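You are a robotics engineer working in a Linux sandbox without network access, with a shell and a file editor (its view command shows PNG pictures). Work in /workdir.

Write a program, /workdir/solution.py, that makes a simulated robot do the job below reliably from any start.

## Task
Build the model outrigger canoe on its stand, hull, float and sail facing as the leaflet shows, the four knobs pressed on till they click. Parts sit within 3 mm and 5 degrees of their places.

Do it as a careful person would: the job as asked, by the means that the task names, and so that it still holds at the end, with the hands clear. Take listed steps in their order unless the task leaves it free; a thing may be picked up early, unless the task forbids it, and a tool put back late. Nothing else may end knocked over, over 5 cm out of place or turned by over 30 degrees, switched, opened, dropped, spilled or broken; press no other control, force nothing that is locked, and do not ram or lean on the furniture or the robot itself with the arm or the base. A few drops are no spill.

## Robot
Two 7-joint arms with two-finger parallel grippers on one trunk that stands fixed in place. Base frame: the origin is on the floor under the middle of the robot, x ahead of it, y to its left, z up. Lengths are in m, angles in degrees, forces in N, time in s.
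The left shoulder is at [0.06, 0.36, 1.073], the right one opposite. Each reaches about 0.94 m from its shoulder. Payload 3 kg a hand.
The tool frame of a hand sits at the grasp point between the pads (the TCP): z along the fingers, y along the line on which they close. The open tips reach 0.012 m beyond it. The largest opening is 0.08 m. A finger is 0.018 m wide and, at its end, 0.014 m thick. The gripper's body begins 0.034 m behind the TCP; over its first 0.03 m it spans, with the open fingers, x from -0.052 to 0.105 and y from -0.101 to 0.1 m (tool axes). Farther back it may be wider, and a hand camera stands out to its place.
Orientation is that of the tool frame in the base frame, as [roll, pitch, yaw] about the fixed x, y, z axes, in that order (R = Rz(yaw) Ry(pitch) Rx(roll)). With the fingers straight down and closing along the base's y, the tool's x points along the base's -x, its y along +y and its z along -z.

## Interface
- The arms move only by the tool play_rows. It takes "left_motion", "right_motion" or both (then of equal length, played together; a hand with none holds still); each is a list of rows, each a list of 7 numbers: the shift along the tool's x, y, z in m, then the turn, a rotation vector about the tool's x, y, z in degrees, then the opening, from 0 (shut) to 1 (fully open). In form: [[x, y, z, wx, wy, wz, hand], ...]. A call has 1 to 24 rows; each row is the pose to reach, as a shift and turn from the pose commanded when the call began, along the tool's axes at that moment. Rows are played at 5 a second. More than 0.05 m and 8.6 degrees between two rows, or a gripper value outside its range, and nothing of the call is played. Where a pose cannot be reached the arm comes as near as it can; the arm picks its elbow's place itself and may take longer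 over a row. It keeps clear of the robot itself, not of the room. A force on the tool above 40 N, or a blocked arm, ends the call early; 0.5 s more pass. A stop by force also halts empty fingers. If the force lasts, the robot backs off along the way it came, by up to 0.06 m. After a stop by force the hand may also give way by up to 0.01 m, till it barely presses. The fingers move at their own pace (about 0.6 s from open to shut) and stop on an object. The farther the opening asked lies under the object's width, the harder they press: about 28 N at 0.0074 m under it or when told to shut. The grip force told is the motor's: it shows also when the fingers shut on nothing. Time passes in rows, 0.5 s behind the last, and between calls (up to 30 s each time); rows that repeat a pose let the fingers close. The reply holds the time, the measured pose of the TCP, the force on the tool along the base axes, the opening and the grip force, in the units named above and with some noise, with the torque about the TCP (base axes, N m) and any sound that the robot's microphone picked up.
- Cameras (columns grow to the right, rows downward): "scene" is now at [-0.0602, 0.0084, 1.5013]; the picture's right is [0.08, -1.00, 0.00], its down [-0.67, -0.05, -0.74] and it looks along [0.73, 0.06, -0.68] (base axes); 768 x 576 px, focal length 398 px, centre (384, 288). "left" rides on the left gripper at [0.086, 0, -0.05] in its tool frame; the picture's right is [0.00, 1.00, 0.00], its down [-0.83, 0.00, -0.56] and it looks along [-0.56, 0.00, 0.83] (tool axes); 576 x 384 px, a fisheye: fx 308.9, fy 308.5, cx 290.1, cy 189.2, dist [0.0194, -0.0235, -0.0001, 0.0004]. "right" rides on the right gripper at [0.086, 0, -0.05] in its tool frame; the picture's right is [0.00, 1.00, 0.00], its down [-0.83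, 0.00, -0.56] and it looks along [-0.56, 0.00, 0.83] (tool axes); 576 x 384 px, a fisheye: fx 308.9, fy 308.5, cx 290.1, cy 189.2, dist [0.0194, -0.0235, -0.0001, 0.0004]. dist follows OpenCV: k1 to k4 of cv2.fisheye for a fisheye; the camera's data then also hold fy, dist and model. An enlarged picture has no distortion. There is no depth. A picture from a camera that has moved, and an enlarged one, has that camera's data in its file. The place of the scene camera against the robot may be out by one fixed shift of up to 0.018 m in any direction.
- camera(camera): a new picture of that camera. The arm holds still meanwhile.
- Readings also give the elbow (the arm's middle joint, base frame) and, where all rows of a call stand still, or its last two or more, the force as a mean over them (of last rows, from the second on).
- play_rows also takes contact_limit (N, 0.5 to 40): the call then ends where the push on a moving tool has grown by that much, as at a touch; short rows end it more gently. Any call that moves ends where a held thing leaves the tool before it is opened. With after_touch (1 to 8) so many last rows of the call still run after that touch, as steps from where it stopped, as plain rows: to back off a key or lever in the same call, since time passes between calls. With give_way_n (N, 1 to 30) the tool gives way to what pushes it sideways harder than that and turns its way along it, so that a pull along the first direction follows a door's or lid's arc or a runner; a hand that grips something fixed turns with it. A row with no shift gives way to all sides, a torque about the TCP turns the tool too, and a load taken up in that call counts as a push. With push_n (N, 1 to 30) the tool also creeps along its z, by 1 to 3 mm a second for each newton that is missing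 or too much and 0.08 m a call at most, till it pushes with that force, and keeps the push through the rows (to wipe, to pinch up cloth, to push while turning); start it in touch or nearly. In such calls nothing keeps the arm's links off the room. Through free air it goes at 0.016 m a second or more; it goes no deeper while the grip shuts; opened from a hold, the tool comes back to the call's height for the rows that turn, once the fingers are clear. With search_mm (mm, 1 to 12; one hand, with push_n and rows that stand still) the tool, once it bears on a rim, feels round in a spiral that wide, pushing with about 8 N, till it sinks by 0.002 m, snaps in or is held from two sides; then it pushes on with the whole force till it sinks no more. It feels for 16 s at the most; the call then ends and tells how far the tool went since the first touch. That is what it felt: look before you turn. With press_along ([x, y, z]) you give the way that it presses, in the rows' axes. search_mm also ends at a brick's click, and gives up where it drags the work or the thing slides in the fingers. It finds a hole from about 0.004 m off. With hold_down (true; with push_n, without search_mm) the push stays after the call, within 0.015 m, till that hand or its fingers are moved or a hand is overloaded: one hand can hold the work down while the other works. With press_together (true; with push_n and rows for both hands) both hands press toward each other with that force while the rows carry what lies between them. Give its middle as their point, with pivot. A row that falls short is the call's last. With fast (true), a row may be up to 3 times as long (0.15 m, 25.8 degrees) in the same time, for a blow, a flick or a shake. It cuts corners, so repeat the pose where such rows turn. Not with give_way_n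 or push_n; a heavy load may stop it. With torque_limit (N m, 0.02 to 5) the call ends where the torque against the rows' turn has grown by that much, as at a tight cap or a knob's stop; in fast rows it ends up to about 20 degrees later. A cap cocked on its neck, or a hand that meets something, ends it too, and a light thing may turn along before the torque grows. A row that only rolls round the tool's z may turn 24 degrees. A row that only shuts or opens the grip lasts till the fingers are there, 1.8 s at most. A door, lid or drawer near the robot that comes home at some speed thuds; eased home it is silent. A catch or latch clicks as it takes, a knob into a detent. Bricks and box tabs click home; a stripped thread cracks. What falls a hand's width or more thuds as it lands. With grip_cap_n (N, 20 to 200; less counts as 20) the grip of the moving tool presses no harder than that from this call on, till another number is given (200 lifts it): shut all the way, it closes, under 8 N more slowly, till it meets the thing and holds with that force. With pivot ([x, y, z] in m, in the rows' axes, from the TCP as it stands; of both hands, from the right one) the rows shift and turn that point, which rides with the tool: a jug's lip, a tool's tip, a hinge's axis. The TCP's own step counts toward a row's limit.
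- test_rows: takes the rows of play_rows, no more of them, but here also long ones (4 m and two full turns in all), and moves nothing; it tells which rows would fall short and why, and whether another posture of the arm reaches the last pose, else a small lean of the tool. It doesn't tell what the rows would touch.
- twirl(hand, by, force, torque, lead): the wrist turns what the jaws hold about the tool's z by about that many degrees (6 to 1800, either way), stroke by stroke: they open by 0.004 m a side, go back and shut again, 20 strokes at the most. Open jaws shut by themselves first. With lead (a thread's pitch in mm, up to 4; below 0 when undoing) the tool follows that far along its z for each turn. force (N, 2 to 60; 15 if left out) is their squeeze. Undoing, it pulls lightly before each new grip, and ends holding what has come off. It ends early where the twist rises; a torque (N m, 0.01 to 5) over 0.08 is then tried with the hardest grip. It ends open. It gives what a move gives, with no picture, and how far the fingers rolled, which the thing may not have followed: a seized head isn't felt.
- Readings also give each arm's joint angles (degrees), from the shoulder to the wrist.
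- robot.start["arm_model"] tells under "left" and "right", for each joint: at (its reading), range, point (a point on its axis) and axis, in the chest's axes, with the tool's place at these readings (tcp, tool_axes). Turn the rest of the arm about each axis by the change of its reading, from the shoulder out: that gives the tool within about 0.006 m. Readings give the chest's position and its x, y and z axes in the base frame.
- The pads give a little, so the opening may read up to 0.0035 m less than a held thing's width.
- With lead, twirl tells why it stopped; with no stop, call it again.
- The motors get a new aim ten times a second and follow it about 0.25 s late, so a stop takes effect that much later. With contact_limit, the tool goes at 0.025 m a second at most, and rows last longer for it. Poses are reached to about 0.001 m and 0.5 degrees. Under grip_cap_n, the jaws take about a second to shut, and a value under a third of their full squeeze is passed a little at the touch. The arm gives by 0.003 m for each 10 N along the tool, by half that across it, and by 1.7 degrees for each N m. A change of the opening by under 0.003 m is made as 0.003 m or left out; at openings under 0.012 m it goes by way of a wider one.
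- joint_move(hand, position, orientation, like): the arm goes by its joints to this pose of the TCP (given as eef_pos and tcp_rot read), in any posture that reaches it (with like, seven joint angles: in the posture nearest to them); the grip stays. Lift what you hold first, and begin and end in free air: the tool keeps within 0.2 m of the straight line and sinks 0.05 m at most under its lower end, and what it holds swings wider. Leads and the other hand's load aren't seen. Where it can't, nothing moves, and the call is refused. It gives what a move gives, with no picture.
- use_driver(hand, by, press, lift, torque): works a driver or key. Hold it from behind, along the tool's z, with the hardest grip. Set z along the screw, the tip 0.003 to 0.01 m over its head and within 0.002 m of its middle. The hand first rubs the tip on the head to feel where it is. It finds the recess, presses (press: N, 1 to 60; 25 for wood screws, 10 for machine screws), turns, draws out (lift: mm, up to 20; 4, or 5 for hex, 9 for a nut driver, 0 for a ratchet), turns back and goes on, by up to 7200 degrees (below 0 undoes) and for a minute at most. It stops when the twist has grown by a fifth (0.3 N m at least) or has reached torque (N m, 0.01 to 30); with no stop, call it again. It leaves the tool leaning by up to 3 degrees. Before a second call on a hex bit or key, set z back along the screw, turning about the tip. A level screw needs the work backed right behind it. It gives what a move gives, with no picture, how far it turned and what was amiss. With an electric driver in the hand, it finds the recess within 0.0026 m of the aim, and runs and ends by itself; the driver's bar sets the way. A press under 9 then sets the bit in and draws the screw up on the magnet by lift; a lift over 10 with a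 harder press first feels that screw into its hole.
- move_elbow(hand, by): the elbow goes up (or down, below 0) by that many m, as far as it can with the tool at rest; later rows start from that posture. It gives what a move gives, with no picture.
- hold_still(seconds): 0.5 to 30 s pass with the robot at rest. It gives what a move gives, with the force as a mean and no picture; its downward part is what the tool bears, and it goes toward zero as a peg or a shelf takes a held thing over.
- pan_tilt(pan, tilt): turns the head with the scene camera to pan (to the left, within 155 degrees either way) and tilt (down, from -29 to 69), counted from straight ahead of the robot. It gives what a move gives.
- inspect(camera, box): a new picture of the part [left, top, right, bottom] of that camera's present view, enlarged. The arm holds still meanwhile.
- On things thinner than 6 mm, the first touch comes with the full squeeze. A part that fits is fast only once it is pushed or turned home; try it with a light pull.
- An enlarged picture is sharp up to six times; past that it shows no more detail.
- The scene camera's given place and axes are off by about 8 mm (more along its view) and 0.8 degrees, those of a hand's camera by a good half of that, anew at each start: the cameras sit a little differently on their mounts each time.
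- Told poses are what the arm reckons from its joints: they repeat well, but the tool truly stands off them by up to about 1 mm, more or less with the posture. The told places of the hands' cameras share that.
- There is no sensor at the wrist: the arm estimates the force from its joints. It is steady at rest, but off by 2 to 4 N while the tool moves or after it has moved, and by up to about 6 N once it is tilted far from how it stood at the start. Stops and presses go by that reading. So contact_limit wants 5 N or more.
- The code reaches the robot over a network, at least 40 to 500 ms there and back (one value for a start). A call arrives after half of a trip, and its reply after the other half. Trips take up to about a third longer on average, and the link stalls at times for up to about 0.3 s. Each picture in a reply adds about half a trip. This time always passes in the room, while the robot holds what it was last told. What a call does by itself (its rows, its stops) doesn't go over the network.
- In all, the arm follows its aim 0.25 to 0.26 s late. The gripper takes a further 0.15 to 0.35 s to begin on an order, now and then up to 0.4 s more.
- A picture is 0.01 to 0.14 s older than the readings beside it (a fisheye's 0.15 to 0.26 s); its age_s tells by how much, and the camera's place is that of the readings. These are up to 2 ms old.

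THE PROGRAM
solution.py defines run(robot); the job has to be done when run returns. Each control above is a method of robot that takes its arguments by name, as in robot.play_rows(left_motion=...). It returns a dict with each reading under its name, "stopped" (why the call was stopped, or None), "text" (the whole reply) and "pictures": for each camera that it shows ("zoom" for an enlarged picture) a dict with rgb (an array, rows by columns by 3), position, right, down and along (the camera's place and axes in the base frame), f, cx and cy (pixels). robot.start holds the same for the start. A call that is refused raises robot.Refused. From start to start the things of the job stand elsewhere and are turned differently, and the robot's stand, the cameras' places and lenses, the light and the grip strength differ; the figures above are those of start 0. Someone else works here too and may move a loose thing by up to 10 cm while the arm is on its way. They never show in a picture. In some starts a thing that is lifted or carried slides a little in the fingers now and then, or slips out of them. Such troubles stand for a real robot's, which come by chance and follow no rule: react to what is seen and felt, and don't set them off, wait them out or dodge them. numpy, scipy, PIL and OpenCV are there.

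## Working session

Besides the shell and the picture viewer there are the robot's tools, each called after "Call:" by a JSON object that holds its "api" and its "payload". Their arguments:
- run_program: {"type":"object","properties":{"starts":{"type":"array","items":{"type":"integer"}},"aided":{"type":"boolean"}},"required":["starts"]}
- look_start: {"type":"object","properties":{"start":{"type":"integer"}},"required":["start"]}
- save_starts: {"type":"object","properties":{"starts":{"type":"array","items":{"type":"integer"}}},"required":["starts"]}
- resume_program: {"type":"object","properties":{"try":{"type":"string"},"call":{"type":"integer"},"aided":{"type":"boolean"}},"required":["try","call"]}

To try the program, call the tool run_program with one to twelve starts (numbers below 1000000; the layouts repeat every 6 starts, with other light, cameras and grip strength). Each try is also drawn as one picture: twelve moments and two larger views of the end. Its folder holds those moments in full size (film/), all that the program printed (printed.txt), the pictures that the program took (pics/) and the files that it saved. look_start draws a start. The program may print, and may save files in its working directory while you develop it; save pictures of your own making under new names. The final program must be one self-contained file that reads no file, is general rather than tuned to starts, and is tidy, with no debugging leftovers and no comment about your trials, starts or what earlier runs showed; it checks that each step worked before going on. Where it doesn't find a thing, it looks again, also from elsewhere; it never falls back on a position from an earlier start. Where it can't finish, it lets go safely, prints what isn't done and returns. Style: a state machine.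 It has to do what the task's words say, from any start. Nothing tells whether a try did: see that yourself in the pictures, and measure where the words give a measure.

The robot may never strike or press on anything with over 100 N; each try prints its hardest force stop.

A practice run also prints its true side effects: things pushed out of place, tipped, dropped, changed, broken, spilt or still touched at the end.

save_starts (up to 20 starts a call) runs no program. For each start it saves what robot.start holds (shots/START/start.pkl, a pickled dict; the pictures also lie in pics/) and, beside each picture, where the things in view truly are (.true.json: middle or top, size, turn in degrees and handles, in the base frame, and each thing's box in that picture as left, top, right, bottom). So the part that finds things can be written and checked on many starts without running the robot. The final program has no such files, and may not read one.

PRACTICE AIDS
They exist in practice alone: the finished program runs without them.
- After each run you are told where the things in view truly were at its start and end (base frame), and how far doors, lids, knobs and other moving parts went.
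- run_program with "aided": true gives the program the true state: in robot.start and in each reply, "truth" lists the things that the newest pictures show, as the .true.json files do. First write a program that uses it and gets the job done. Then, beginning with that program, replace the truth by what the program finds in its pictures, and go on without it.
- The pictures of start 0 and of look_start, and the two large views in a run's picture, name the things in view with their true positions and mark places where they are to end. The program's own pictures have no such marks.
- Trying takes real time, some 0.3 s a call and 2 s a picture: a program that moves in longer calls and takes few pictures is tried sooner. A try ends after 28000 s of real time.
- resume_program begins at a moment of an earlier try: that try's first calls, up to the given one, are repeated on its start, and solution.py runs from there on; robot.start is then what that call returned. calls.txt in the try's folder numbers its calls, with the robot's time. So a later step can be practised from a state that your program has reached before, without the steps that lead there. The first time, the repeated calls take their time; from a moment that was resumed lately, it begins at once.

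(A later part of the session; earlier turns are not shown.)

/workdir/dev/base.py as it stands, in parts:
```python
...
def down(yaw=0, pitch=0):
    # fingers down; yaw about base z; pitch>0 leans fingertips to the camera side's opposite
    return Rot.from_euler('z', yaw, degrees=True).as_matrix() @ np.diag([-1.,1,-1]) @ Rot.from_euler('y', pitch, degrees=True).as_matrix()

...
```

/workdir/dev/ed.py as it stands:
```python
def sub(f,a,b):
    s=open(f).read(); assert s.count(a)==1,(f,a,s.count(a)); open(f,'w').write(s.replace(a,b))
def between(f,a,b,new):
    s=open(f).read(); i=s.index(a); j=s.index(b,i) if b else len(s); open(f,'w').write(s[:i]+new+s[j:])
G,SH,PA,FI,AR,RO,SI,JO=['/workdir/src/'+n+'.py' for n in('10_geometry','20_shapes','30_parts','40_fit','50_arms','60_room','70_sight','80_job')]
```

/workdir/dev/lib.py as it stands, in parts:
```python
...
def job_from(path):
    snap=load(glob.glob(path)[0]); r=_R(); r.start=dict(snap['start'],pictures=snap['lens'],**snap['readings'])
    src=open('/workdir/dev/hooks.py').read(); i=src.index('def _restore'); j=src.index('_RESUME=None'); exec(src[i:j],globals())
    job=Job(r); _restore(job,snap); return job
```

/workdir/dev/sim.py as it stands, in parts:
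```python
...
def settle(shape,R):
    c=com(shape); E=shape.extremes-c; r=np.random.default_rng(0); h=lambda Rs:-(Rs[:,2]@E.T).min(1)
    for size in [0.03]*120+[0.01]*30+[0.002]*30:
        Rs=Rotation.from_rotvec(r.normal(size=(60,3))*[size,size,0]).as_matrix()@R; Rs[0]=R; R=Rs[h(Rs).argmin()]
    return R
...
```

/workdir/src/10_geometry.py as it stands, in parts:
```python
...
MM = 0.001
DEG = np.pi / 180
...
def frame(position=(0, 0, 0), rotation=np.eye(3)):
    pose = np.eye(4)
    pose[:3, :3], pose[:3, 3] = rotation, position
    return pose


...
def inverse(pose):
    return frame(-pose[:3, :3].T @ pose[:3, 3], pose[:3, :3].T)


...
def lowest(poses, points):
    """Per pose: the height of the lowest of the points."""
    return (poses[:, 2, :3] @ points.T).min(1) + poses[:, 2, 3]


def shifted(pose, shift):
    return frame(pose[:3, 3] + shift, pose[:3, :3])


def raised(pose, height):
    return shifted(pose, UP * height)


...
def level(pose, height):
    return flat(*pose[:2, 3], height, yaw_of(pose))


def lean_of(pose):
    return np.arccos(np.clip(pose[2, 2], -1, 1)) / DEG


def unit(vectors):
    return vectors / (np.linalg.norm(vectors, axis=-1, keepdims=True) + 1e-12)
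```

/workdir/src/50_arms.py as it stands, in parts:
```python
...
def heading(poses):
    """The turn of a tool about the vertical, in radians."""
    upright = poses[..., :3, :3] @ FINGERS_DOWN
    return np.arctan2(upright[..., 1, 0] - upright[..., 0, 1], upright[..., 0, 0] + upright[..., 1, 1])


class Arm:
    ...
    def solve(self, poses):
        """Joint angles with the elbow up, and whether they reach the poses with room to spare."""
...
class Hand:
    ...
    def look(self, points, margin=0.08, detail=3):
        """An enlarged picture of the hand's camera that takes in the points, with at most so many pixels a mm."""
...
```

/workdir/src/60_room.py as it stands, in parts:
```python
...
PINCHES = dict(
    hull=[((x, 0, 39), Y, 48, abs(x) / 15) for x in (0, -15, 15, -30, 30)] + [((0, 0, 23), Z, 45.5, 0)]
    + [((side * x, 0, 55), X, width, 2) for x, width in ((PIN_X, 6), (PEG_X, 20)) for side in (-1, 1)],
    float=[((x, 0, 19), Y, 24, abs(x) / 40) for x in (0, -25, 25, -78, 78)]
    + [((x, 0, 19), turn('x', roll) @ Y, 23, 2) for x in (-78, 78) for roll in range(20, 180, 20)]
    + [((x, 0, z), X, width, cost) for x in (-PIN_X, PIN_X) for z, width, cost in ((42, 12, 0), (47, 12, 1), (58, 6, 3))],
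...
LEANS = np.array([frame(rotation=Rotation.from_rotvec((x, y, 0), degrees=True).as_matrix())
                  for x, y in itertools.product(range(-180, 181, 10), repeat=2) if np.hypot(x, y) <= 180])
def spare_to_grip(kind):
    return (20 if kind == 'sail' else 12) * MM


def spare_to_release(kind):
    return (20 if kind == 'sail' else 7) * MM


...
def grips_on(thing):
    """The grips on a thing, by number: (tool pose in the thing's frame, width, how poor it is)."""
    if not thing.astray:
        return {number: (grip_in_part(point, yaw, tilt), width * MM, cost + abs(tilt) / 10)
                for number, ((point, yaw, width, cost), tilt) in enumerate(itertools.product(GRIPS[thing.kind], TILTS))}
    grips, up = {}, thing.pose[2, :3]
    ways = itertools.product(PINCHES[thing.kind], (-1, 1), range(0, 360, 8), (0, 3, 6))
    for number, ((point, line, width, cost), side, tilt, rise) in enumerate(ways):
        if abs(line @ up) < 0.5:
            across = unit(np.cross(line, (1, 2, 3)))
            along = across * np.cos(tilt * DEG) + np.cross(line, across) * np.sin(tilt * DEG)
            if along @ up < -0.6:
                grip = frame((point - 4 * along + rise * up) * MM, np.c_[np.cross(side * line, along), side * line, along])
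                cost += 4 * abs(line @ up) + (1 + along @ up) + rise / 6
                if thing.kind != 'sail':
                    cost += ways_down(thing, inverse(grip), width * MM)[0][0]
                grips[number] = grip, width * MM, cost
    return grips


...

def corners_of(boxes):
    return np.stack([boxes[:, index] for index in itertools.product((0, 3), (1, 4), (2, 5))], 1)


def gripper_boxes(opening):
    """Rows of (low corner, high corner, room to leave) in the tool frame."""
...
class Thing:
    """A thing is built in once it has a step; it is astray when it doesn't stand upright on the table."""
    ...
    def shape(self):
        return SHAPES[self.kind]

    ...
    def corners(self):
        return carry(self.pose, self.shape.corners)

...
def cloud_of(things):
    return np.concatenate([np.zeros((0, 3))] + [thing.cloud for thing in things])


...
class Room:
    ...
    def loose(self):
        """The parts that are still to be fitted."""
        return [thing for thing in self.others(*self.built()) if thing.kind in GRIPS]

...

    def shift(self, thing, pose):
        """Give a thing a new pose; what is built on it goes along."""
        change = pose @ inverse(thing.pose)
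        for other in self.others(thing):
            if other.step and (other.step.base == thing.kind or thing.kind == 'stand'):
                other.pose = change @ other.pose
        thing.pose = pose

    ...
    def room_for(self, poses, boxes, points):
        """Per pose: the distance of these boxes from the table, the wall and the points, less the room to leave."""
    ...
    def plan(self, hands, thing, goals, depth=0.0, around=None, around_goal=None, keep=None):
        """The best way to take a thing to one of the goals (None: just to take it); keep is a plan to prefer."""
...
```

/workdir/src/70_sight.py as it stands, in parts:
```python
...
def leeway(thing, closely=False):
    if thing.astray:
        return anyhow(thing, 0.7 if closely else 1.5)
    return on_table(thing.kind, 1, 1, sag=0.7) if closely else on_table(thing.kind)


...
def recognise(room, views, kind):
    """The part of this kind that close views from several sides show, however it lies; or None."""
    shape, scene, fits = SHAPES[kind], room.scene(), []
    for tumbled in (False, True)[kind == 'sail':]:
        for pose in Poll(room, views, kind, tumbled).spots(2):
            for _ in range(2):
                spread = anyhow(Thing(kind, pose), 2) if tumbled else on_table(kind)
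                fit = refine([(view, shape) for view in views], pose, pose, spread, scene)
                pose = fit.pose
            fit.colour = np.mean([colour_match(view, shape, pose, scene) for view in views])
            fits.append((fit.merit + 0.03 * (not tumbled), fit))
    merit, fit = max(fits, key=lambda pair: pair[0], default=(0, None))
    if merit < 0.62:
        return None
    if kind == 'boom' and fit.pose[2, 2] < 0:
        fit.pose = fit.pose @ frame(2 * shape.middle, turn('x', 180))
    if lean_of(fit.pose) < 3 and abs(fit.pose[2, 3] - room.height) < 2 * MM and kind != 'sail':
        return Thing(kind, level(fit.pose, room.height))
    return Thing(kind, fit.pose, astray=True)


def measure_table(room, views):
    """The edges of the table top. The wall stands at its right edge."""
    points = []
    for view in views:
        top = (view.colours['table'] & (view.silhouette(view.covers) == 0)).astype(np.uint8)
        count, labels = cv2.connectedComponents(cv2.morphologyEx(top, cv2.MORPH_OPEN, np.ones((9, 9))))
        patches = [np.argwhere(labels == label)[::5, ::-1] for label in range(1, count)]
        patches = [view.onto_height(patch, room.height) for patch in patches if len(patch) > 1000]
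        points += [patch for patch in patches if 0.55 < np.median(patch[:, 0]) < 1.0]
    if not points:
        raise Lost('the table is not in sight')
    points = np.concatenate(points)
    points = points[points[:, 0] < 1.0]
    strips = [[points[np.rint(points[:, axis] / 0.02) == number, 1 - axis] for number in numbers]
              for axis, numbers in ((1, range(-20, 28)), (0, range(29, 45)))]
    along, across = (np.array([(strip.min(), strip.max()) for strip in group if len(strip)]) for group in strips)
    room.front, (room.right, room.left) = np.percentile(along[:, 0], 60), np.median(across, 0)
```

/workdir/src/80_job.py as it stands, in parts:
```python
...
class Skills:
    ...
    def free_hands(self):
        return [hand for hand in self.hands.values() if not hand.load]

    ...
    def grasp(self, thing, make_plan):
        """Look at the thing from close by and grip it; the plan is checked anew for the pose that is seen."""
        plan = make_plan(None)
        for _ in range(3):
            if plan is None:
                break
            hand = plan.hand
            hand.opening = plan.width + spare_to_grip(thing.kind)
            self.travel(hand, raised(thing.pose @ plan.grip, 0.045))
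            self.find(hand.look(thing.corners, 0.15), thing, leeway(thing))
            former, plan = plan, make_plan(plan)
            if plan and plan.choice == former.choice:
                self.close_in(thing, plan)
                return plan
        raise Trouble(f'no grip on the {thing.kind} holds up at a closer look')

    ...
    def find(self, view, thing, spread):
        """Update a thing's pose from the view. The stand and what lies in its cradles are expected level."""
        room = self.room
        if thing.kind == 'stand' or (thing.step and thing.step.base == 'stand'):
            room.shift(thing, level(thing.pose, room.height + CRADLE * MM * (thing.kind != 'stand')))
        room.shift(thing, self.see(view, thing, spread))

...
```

Call:
{"api": "run_program", "payload": {"starts": [30]}}

```text
start 30: the program ran to its end; ended at 1241 s after 602 calls; force stops 0; side effects: none; picture: runs/039_start30/film.png
truly, at the start (base frame, m): canoe stand middle [0.804, 0.092, 0.751], turned -93.0 degrees; canoe hull middle [0.643, 0.061, 0.772], turned -81.0 degrees; outrigger float middle [0.865, 0.28, 0.772], turned 0.0 degrees; canoe sail middle [0.852, -0.254, 0.859], turned 155.0 degrees; deck cover middle [0.826, 0.35, 0.763], turned 163.0 degrees; canoe seat middle [0.606, 0.308, 0.749], turned -85.0 degrees; cross boom middle [0.788, -0.093, 0.745], turned -10.0 degrees; deck cover middle [0.842, 0.444, 0.763], turned 35.0 degrees; canoe seat middle [0.707, 0.4, 0.749], turned -92.0 degrees; cross boom middle [0.809, -0.151, 0.745], turned 2.0 degrees; boom knob middle [0.655, -0.194, 0.747], turned 160.0 degrees; boom knob middle [0.641, -0.245, 0.747], turned 145.0 degrees; boom knob middle [0.697, -0.166, 0.747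], turned 165.0 degrees; boom knob middle [0.706, -0.224, 0.747], turned 162.0 degrees; mast holder middle [0.796, -0.229, 0.756], turned 155.0 degrees
truly, at the end (base frame, m): canoe stand middle [0.626, 0.093, 0.751], turned -89.0 degrees; canoe hull middle [0.671, 0.093, 0.789], turned -90.0 degrees; outrigger float middle [0.576, 0.093, 0.789], turned -90.0 degrees; canoe sail middle [0.852, -0.254, 0.859], turned 155.0 degrees; deck cover middle [0.671, 0.241, 0.826], turned 90.0 degrees; canoe seat middle [0.672, 0.008, 0.802], turned -90.0 degrees; cross boom middle [0.788, -0.093, 0.745], turned -10.0 degrees; deck cover middle [0.672, -0.054, 0.826], turned -90.0 degrees; canoe seat middle [0.64, 0.32, 0.749], turned -113.0 degrees; cross boom middle [0.809, -0.151, 0.745], turned 2.0 degrees; boom knob middle [0.655, -0.194, 0.747], turned 160.0 degrees; boom knob middle [0.641, -0.245, 0.747], turned 145.0 degrees; boom knob middle [0.697, -0.166, 0.747], turned 165.0 degrees; boom knob middle [0.706, -0.224, 0.747], turned 162.0 degrees
Trouble: the cover left the left hand
Trouble: the cover left the left hand
Trouble: the seat left the left hand
Trouble: no grip serves the stern seat
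Trouble: no grip serves the stern seat
Trouble: no grip serves the stern seat
Trouble: no grip serves the stern seat
Trouble: no grip serves the stern seat
Trouble: no grip serves the stern seat
Trouble: no grip serves the stern seat
Trouble: no grip serves the stern seat
Trouble: no grip serves the stern seat
Not done: stern seat, bow boom, stern boom, bow knob of the hull, stern knob of the hull, bow knob of the float, stern knob of the float, sail
```

```bash
cd /workdir; grep -E "INJECT|RECOGNISE|SAY|== (review|pick|put|make)|ASTRAY" runs/039_start30/log.txt | cut -c1-150 | head -60; grep -B22 -m1 "no grip serves" runs/039_start30/log.txt | grep -E "seat|cover|hull|float"
```

```text
== pick hull (call 29, 17s cpu)
== pick float (call 88, 31s cpu)
== pick bow cover (call 123, 39s cpu)
INJECT bow cover [754. 229. 849.]
SAY Trouble: the cover left the left hand
== review bow cover (call 142, 42s cpu)
   RECOGNISE cover [31, 32, 33, 34] (array([791. , 230.4, 761. ]), 'lean 0', True)
    cover [791. 230. 761.] -149 0 None ASTRAY
== pick_aside bow cover (call 182, 59s cpu)
== put_down bow cover (call 196, 61s cpu)
   RECOGNISE cover [39, 40, 41, 42] (array([775.5, 300.3, 763. ]), 'lean 0', False)
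== pick bow cover (call 228, 75s cpu)
== pick stern cover (call 261, 82s cpu)
INJECT stern cover [680. 276. 863.]
SAY Trouble: the cover left the left hand
== review stern cover (call 278, 86s cpu)
   RECOGNISE cover [55, 56, 57, 58] (array([643.8, 325.5, 763. ]), 'lean 0', False)
== pick stern cover (call 314, 103s cpu)
== pick bow seat (call 355, 111s cpu)
INJECT bow seat [706. 384. 880.]
SAY Trouble: the seat left the left hand
== review bow seat (call 370, 116s cpu)
   RECOGNISE seat [73, 74, 75, 76] (array([640. , 320.8, 748.1]), 'lean 179', True)
    seat [640. 321. 748.] 68 179 None ASTRAY
== make_room bow seat (call 407, 135s cpu)
== pick_aside bow seat (call 407, 136s cpu)
== put_down bow seat (call 422, 138s cpu)
== pick bow seat (call 432, 144s cpu)
== make_room stern seat (call 466, 154s cpu)
SAY Trouble: no grip serves the stern seat
== review stern seat (call 467, 189s cpu)
    seat [640. 321. 748.] 68 179 None ASTRAY
== make_room stern seat (call 481, 195s cpu)
SAY Trouble: no grip serves the stern seat
== review stern seat (call 481, 226s cpu)
    seat [640. 321. 748.] 68 179 None ASTRAY
== make_room stern seat (call 495, 232s cpu)
SAY Trouble: no grip serves the stern seat
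== review stern seat (call 495, 263s cpu)
    seat [640. 321. 748.] 68 179 None ASTRAY
== make_room stern seat (call 511, 269s cpu)
SAY Trouble: no grip serves the stern seat
== review stern seat (call 511, 300s cpu)
    seat [640. 321. 748.] 68 179 None ASTRAY
== make_room stern seat (call 525, 306s cpu)
SAY Trouble: no grip serves the stern seat
== review stern seat (call 525, 342s cpu)
    seat [640. 321. 748.] 68 179 None ASTRAY
== make_room stern seat (call 541, 349s cpu)
SAY Trouble: no grip serves the stern seat
== review stern seat (call 541, 382s cpu)
    seat [640. 321. 748.] 68 179 None ASTRAY
== make_room stern seat (call 557, 389s cpu)
SAY Trouble: no grip serves the stern seat
== review stern seat (call 557, 424s cpu)
    seat [640. 321. 748.] 68 179 None ASTRAY
== make_room stern seat (call 573, 431s cpu)
SAY Trouble: no grip serves the stern seat
== review stern seat (call 573, 467s cpu)
    seat [640. 321. 748.] 68 179 None ASTRAY
   fit hull q 0.92 p 0.89 c 0.73 n 373 d [ 0.12  0.17 -0.53  0.08  0.12  0.04] at [671.1  94.4 756.5] -89.7 [ 0.1 -0.1]
   MISS seat align enter probe 0 [ 0.04  0.11 13.49]
== enter bow seat (call 458, 150s cpu)
   fit seat q 0.79 p 0.74 c 1.00 n 125 d [ 0.02  0.14  0.08 -0.32 -0.    0.1 ] at [671.7   9.6 798.3] 90.1 [0.3 0.2]
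   fit seat q 0.79 p 0.74 c 1.00 n 125 d [ 0.08  0.19  0.11 -0.34 -0.15  0.36] at [671.7   9.6 798.4] 90.4 [0.1 0.2]
   fit hull q 0.91 p 0.86 c 0.76 n 395 d [ 0.06  0.03 -0.73  0.12  0.12 -0.  ] at [671.1  94.5 756.3] -89.7 [ 0.1 -0.1]
   MISS seat enter seat probe 0 [-0.2   0.07  6.74]
== seat bow seat (call 461, 151s cpu)
== check bow seat (call 464, 151s cpu)
   fit hull q 0.81 p 0.75 c 0.68 n 200 d [ 0.1   0.2  -0.04  0.01  0.    0.14] at [671.2  94.7 757. ] -89.6 [ 0. -0.]
   fit seat q 0.93 p 0.90 c 1.00 n 162 d [ 0.1  -0.74 -0.06 -1.01 -0.64  0.13] at [671.9   8.9 792.4] 90.5 [-0.6  1. ]
== fitted bow seat (call 466, 152s cpu)
== choose bow seat (call 466, 152s cpu)
== make_room stern seat (call 466, 154s cpu)
SAY Trouble: no grip serves the stern seat
```

View /workdir/runs/039_start30/film.png

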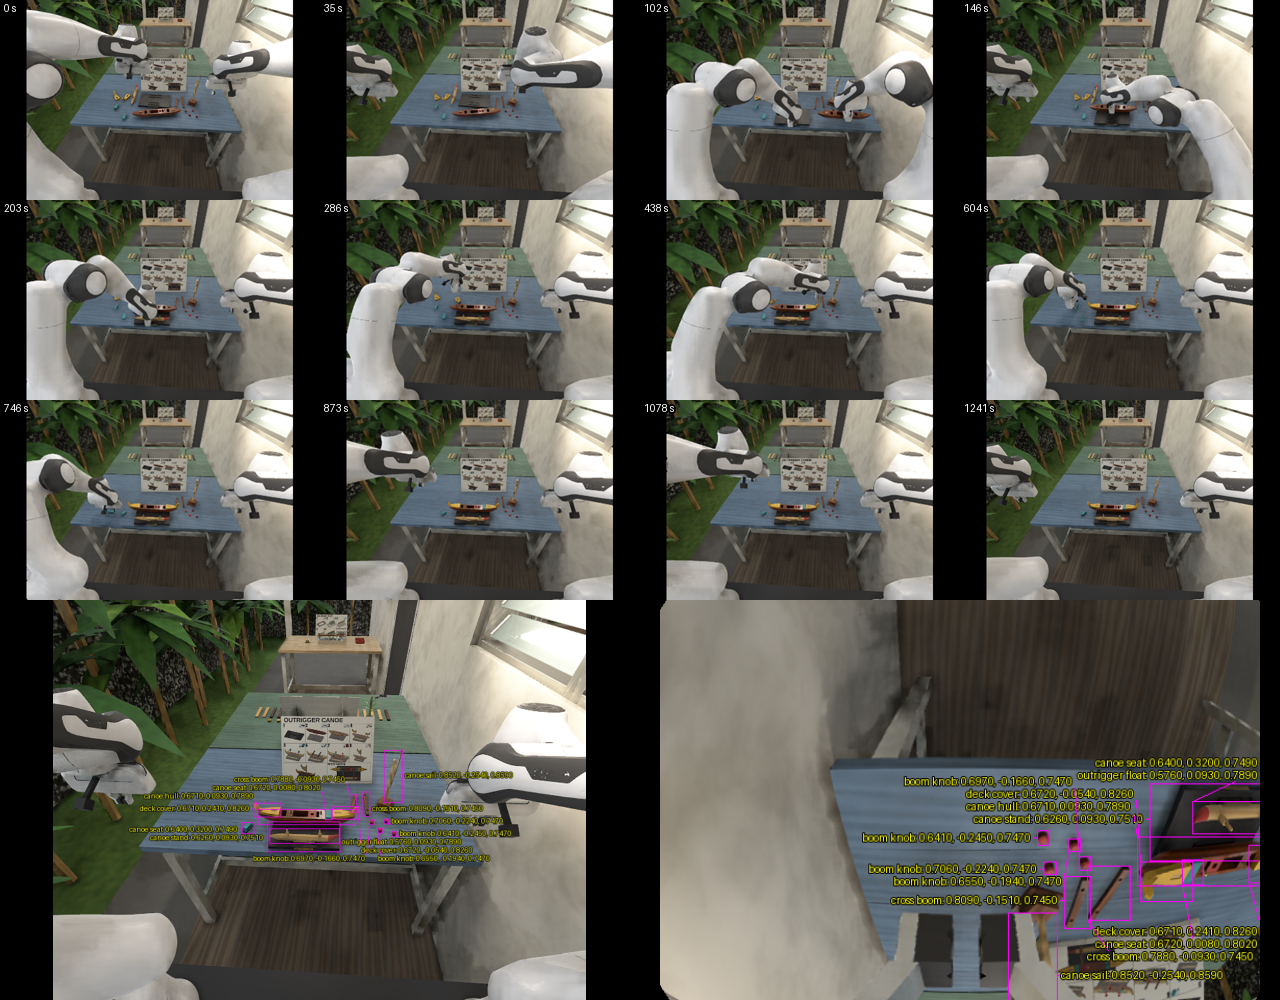

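```bash
cd /workdir; export OMP_NUM_THREADS=1 OPENBLAS_NUM_THREADS=1; python3 - <<'E'
exec(open('/workdir/dev/lib.py').read())
J=job_from('/workdir/runs/039_start30/s0466_make_room.pkl'); room=J.room; h=J.hands['left']
t=[t for t in room.loose() if t.kind=='seat'][0]; print(t.pose, t.corners[:,2].min())
t0=time.time(); g=grips_on(t); print(len(g),time.time()-t0)
pts=cloud_of(room.things); import collections; C=collections.Counter()
rows=[]
for n,(grip,w,c) in g.items():
    pose=t.pose@grip; ok=h.arm.solve(pose[None])[1][0]
    poses=[raised(pose,r) for r in np.linspace(0,.045,4)]
    r=room.room_for(poses,gripper_boxes(w+.012),pts); r2=room.room_for(poses,gripper_boxes(w+.012),t.cloud); r3=room.room_for(poses,gripper_boxes(w+.012),np.zeros((0,3)))
    rows.append((round(c,1),round(w*1e3),round(np.degrees(np.arccos(-pose[2,2]))),round(heading(pose)/DEG),round(pose[2,3]*1e3-740,1),ok,round(r.min()*1e3,1),int(r.min(0).argmin()),round(r2.min()*1e3,1),round(r3.min()*1e3,1)))
rows.sort(key=lambda r:(-r[5],-r[6]))
for r in rows[:14]: print(r)
print(room.plan([h],t,[None],around=[]))
E
```

```text
[[ 0.381  0.925  0.006  0.64 ]
 [ 0.925 -0.381 -0.01   0.321]
 [-0.006  0.01  -1.     0.757]
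 [ 0.     0.     0.     1.   ]] 0.738633455406762
318 0.14212632179260254Traceback (most recent call last):
  File "<stdin>", line 12, in <module>
  File "<stdin>", line 12, in <lambda>
TypeError: The numpy boolean negative, the `-` operator, is not supported, use the `~` operator or the logical_not function instead.
```

```bash
cd /workdir; export OMP_NUM_THREADS=1 OPENBLAS_NUM_THREADS=1; cat > dev/why.py <<'E'
exec(open('/workdir/dev/lib.py').read())
def why(J,t,side,top=12):
    room=J.room; h=J.hands[side]; g=grips_on(t); pts=cloud_of(room.things); rows=[]
    for n,(grip,w,c) in g.items():
        pose=t.pose@grip; ok=int(h.arm.solve(pose[None])[1][0])
        poses=[raised(pose,r) for r in np.linspace(0,.045,4)]; B=gripper_boxes(w+.012)
        r=room.room_for(poses,B,pts); r2=room.room_for(poses,B,t.cloud); r3=room.room_for(poses,B,np.zeros((0,3)))
        rows.append([c,w*1e3,np.degrees(np.arccos(-pose[2,2])),heading(pose)/DEG,pose[2,3]*1e3-740,ok,r.min()*1e3,r.min(0).argmin(),r2.min()*1e3,r3.min()*1e3])
    rows.sort(key=lambda r:(-r[5],-r[6])); print('cost width tilt heading z ik room box self table',len(g)); print(np.round(rows[:top],1))
if __name__=='__main__':
    J=job_from(sys.argv[1]); t=[t for t in J.room.loose() if t.kind==sys.argv[2] and (t.astray or 'up' in sys.argv)][0]; why(J,t,sys.argv[3])
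    print(J.room.plan([J.hands[sys.argv[3]]],t,[None],around=[]))
E
python3 dev/why.py runs/039_start30/s0466_make_room.pkl seat left
```

```text
cost width tilt heading z ik room box self table 318
[[  11.    22.     8.2  -22.3   12.5    1.    -1.5    9.    -1.5   -1.5]
 [  10.6   22.    16.2  -22.3   12.4    1.    -2.5    9.    -2.5   -2.5]
 [  14.5   48.    19.9   67.5   12.5    1.    -3.     9.    -3.    -3. ]
 [  12.2   48.    19.9 -112.5   12.5    1.    -3.     6.    -3.    -3. ]
 [  15.2   48.    11.9   67.6   12.6    1.    -3.     0.    -2.1   -2.1]
 [  14.4   48.     4.    67.6   12.7    1.    -3.     0.    -1.    -1. ]
 [  13.8   48.     4.1   67.6   12.7    1.    -3.     0.    -1.    -1. ]
 [  13.1   48.    11.9 -112.4   12.6    1.    -3.     0.    -2.1   -2.1]
 [  13.9   48.     4.  -112.4   12.7    1.    -3.     0.    -1.    -1. ]
 [  14.6   48.     4.1 -112.4   12.7    1.    -3.     0.    -1.    -1. ]
 [  13.    22.     0.4  157.6   12.7    1.    -3.     4.    -0.2   -0.2]
 [  12.1   22.    16.2  -22.3   12.6    1.    -3.     2.    -2.4   -2.4]]
None
```

```bash
cd /workdir; export OMP_NUM_THREADS=1 OPENBLAS_NUM_THREADS=1; python3 - <<'E'
exec(open('/workdir/dev/ed.py').read())
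between(RO,"    grips, up = {}, thing.pose[2, :3]\n","def corners_of(",'''    grips, up, floor = {}, thing.pose[2, :3], thing.corners[:, 2].min() + 0.5 * MM
    ways = itertools.product(PINCHES[thing.kind], (-1, 1), range(0, 360, 8), (0, 3 * MM, 6 * MM))
    for number, ((point, line, width, cost), side, tilt, rise) in enumerate(ways):
        across = unit(np.cross(line, (1, 2, 3)))
        along = across * np.cos(tilt * DEG) + np.cross(line, across) * np.sin(tilt * DEG)
        if abs(line @ up) > 0.5 or along @ up > -0.6:
            continue
        grip = frame((point - 4 * along) * MM, np.c_[np.cross(side * line, along), side * line, along])
        rise += max(0, floor - gripper_bottom((thing.pose @ grip)[None], width * MM + spare_to_grip(thing.kind))[0])
        if rise < 10 * MM and -rise * along @ up < 7 * MM:
            grip = shifted(grip, rise * up)
            cost += 4 * abs(line @ up) + (1 + along @ up) + rise / (6 * MM)
            if thing.kind != 'sail':
                cost += ways_down(thing, inverse(grip), width * MM)[0][0]
            grips[number] = grip, width * MM, cost
    return grips


def ways_down(thing, in_tool, width):
    """(cost, pose over the origin) to let a load go in: the more upright and the less it falls, the better.

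    The sail can't stand by itself, so it is laid down.
    """
    poses = LEANS[LEANS[:, 2, :3] @ in_tool[2, :3] < -0.17].copy()
    gripper = gripper_bottom(poses @ inverse(in_tool), width + spare_to_release(thing.kind)) - 0.3 * MM
    part = lowest(poses, thing.shape.extremes)
    poses[:, 2, 3] = -np.minimum(part, gripper)
    lean = np.arccos(poses[:, 2, 2].clip(-1, 1)) / DEG
    costs = np.abs(lean - 90 * (thing.kind == 'sail')) / 10 + (part + poses[:, 2, 3]) / (5 * MM)
    return [(costs[index], poses[index]) for index in np.argsort(costs)[:8]]


def gripper_bottom(poses, opening):
    """Per tool pose: the height of the gripper's lowest point, less the room to leave there."""
    boxes = gripper_boxes(opening)
    return ((corners_of(boxes) @ poses[:, 2, :3].T).min(1) - boxes[:, 6:]).min(0) + poses[:, 2, 3]


''')
sub(RO,'''    def shift(self, thing, pose):''','''    def settle(self, thing):
        """A thing that seems to lie about on the table top lies right on it."""
        gap = thing.corners[:, 2].min() - self.height
        if gap < 3.5 * MM:
            thing.pose = raised(thing.pose, -gap)
            if lean_of(thing.pose) < 3 and thing.kind != 'sail':
                thing.pose, thing.astray = level(thing.pose, self.height), False

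    def shift(self, thing, pose):''')
between(SI,"    if lean_of(fit.pose) < 3 and abs(fit.pose[2, 3]","def measure_table",'''    thing = Thing(kind, fit.pose, astray=True)
    room.settle(thing)
    return thing


''')
sub(JO,'''            self.find(hand.look(thing.corners, 0.15), thing, leeway(thing))
            former''','''            self.find(hand.look(thing.corners, 0.15), thing, leeway(thing))
            if thing.astray:
                self.room.settle(thing)
            former''')
E
python3 - <<'E'
exec(open('/workdir/dev/why.py').read().split("if __name__")[0])
J=job_from('/workdir/runs/039_start30/s0466_make_room.pkl'); t=[t for t in J.room.loose() if t.kind=='seat'][0]; J.room.settle(t)
why(J,t,'left',5); t0=time.time(); p=J.room.plan(J.free_hands(),t,[None]); print(p and (p.cost,p.width,(t.pose@p.grip).round(2)),time.time()-t0)
print([(round(c,1),round(lean_of(q))) for c,q in ways_down(t,inverse(p.grip),p.width)])
import re
for f in sorted(glob.glob('/workdir/runs/03[568]*/log.txt')):
    out=[];st=''
    for l in open(f):
        if l.startswith('=='): st=l.split()[1]; kind=l
        m=re.match(r'   fit (\w+) q (\S+) p (\S+).* d \[(.*?)\]',l)
        if m and st=='bring' and m[1] in kind and float(m[2])>0.7 and m[1]!='sail':
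            d=np.array(m[4].split(),float)
            if np.linalg.norm(d[:3])>2.5 or np.abs(d[3:]).max()>4: out.append(m[1]+str(d.round()))
    print(f.split('/')[3],len(re.findall('DROP|left the',open(f).read())),' '.join(out)[:200])
E
```

```text
cost width tilt heading z ik room box self table 32
[[  12.9   48.    43.9   67.4   16.5    1.     0.5    9.     0.5    0.5]
 [  11.1   22.     8.2  -22.3   14.6    1.     0.5    9.     0.5    0.5]
 [  14.4   48.     4.    67.6   14.2    1.    -3.     0.     0.5    0.5]
 [  13.8   48.     4.1   67.6   14.2    1.    -3.     0.     0.5    0.5]
 [  13.9   48.     4.  -112.4   14.2    1.    -3.     0.     0.5    0.5]]
(np.float64(12.859647591999757), 0.022, array([[-0.92,  0.38,  0.13,  0.63],
       [ 0.38,  0.92, -0.06,  0.33],
       [-0.14, -0.01, -0.99,  0.75],
       [ 0.  ,  0.  ,  0.  ,  1.  ]])) 0.20735502243041992
[(np.float64(10.0), 100), (np.float64(10.0), 100), (np.float64(10.0), 100), (np.float64(10.2), 102), (np.float64(10.2), 102), (np.float64(10.5), 104), (np.float64(10.5), 104), (np.float64(11.0), 110)]
035_start24 0 
035_start25 2 
035_start26 0 
035_start27 0 
035_start28 0 seat[-0.  2.  1.  5.  0. -0.]
035_start29 0 knob[-2. -1.  1.  1. -1. -0.]
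036_start30 0 
036_start31 0 knob[-1. -0. -1. -3.  6. -0.]
036_start32 0 hull[-4.  0. -1. -0. -0.  1.] knob[-2. -1.  1. -0.  1. -0.] float[-5. -0. -0. -0.  0.  1.] knob[-2. -1.  1. -0.  0.  0.]
036_start33 0 
036_start34 0 
036_start35 0 
038_start25 0 
038_start26 0 
038_start27 0 
038_start34 0 
```

```bash
cd /workdir && ls && ls src dev runs | head -150 && wc -l src/*
```

```text
dev
pics
runs
shots
solution.py
src
start0
dev:
ba.py
ba2.pkl
ba2.py
ba_sail.py
ba_sail2.py
ba_state.pkl
base.py
build.py
col.pkl
colours.pkl
data.py
ed.py
explore_common.py
fingerba.pkl
fingerba.py
fingercal.pkl
fingercal.py
hooks.py
inject.py
kin.py
l.sh
lib.py
miss.py
mont.py
old_fit.py
old_shapes.py
oldlib.py
pmodels.py
rect.py
show.py
sim.py
src_v1
src_v2
t_load.py
t_survey.py
why.py
x.py
x_motion.py
x_motion2.py
x_motion3.py

runs:
002_start1
003_start0
004_start0
005_start0
006_start0
007_start0
008_start0
008_start1
008_start10
008_start11
008_start2
008_start3
008_start4
008_start5
008_start6
008_start7
008_start8
008_start9
009_start0
010_start0
011_start0
012_start0
013_start0
014_start0
015_start0
016_start0
017_start0
018_start0
019_start0
020_start0
021_start0
022_start0
023_start0
024_start0
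025_start0
026_start0
027_start0
028_start0
029_start12
029_start13
029_start14
029_start15
029_start16
029_start17
030_start0
031_start15
032_start18
032_start19
032_start20
032_start21
032_start22
032_start23
035_start24
035_start25
035_start26
035_start27
035_start28
035_start29
036_start30
036_start31
036_start32
036_start33
036_start34
036_start35
037_start35
038_start25
038_start26
038_start27
038_start34
039_start30

src:
10_geometry.py
20_shapes.py
30_parts.py
40_fit.py
50_arms.py
60_room.py
70_sight.py
80_job.py
    97 src/10_geometry.py
   144 src/20_shapes.py
   158 src/30_parts.py
   279 src/40_fit.py
   241 src/50_arms.py
   417 src/60_room.py
   224 src/70_sight.py
   644 src/80_job.py
  2204 total
```

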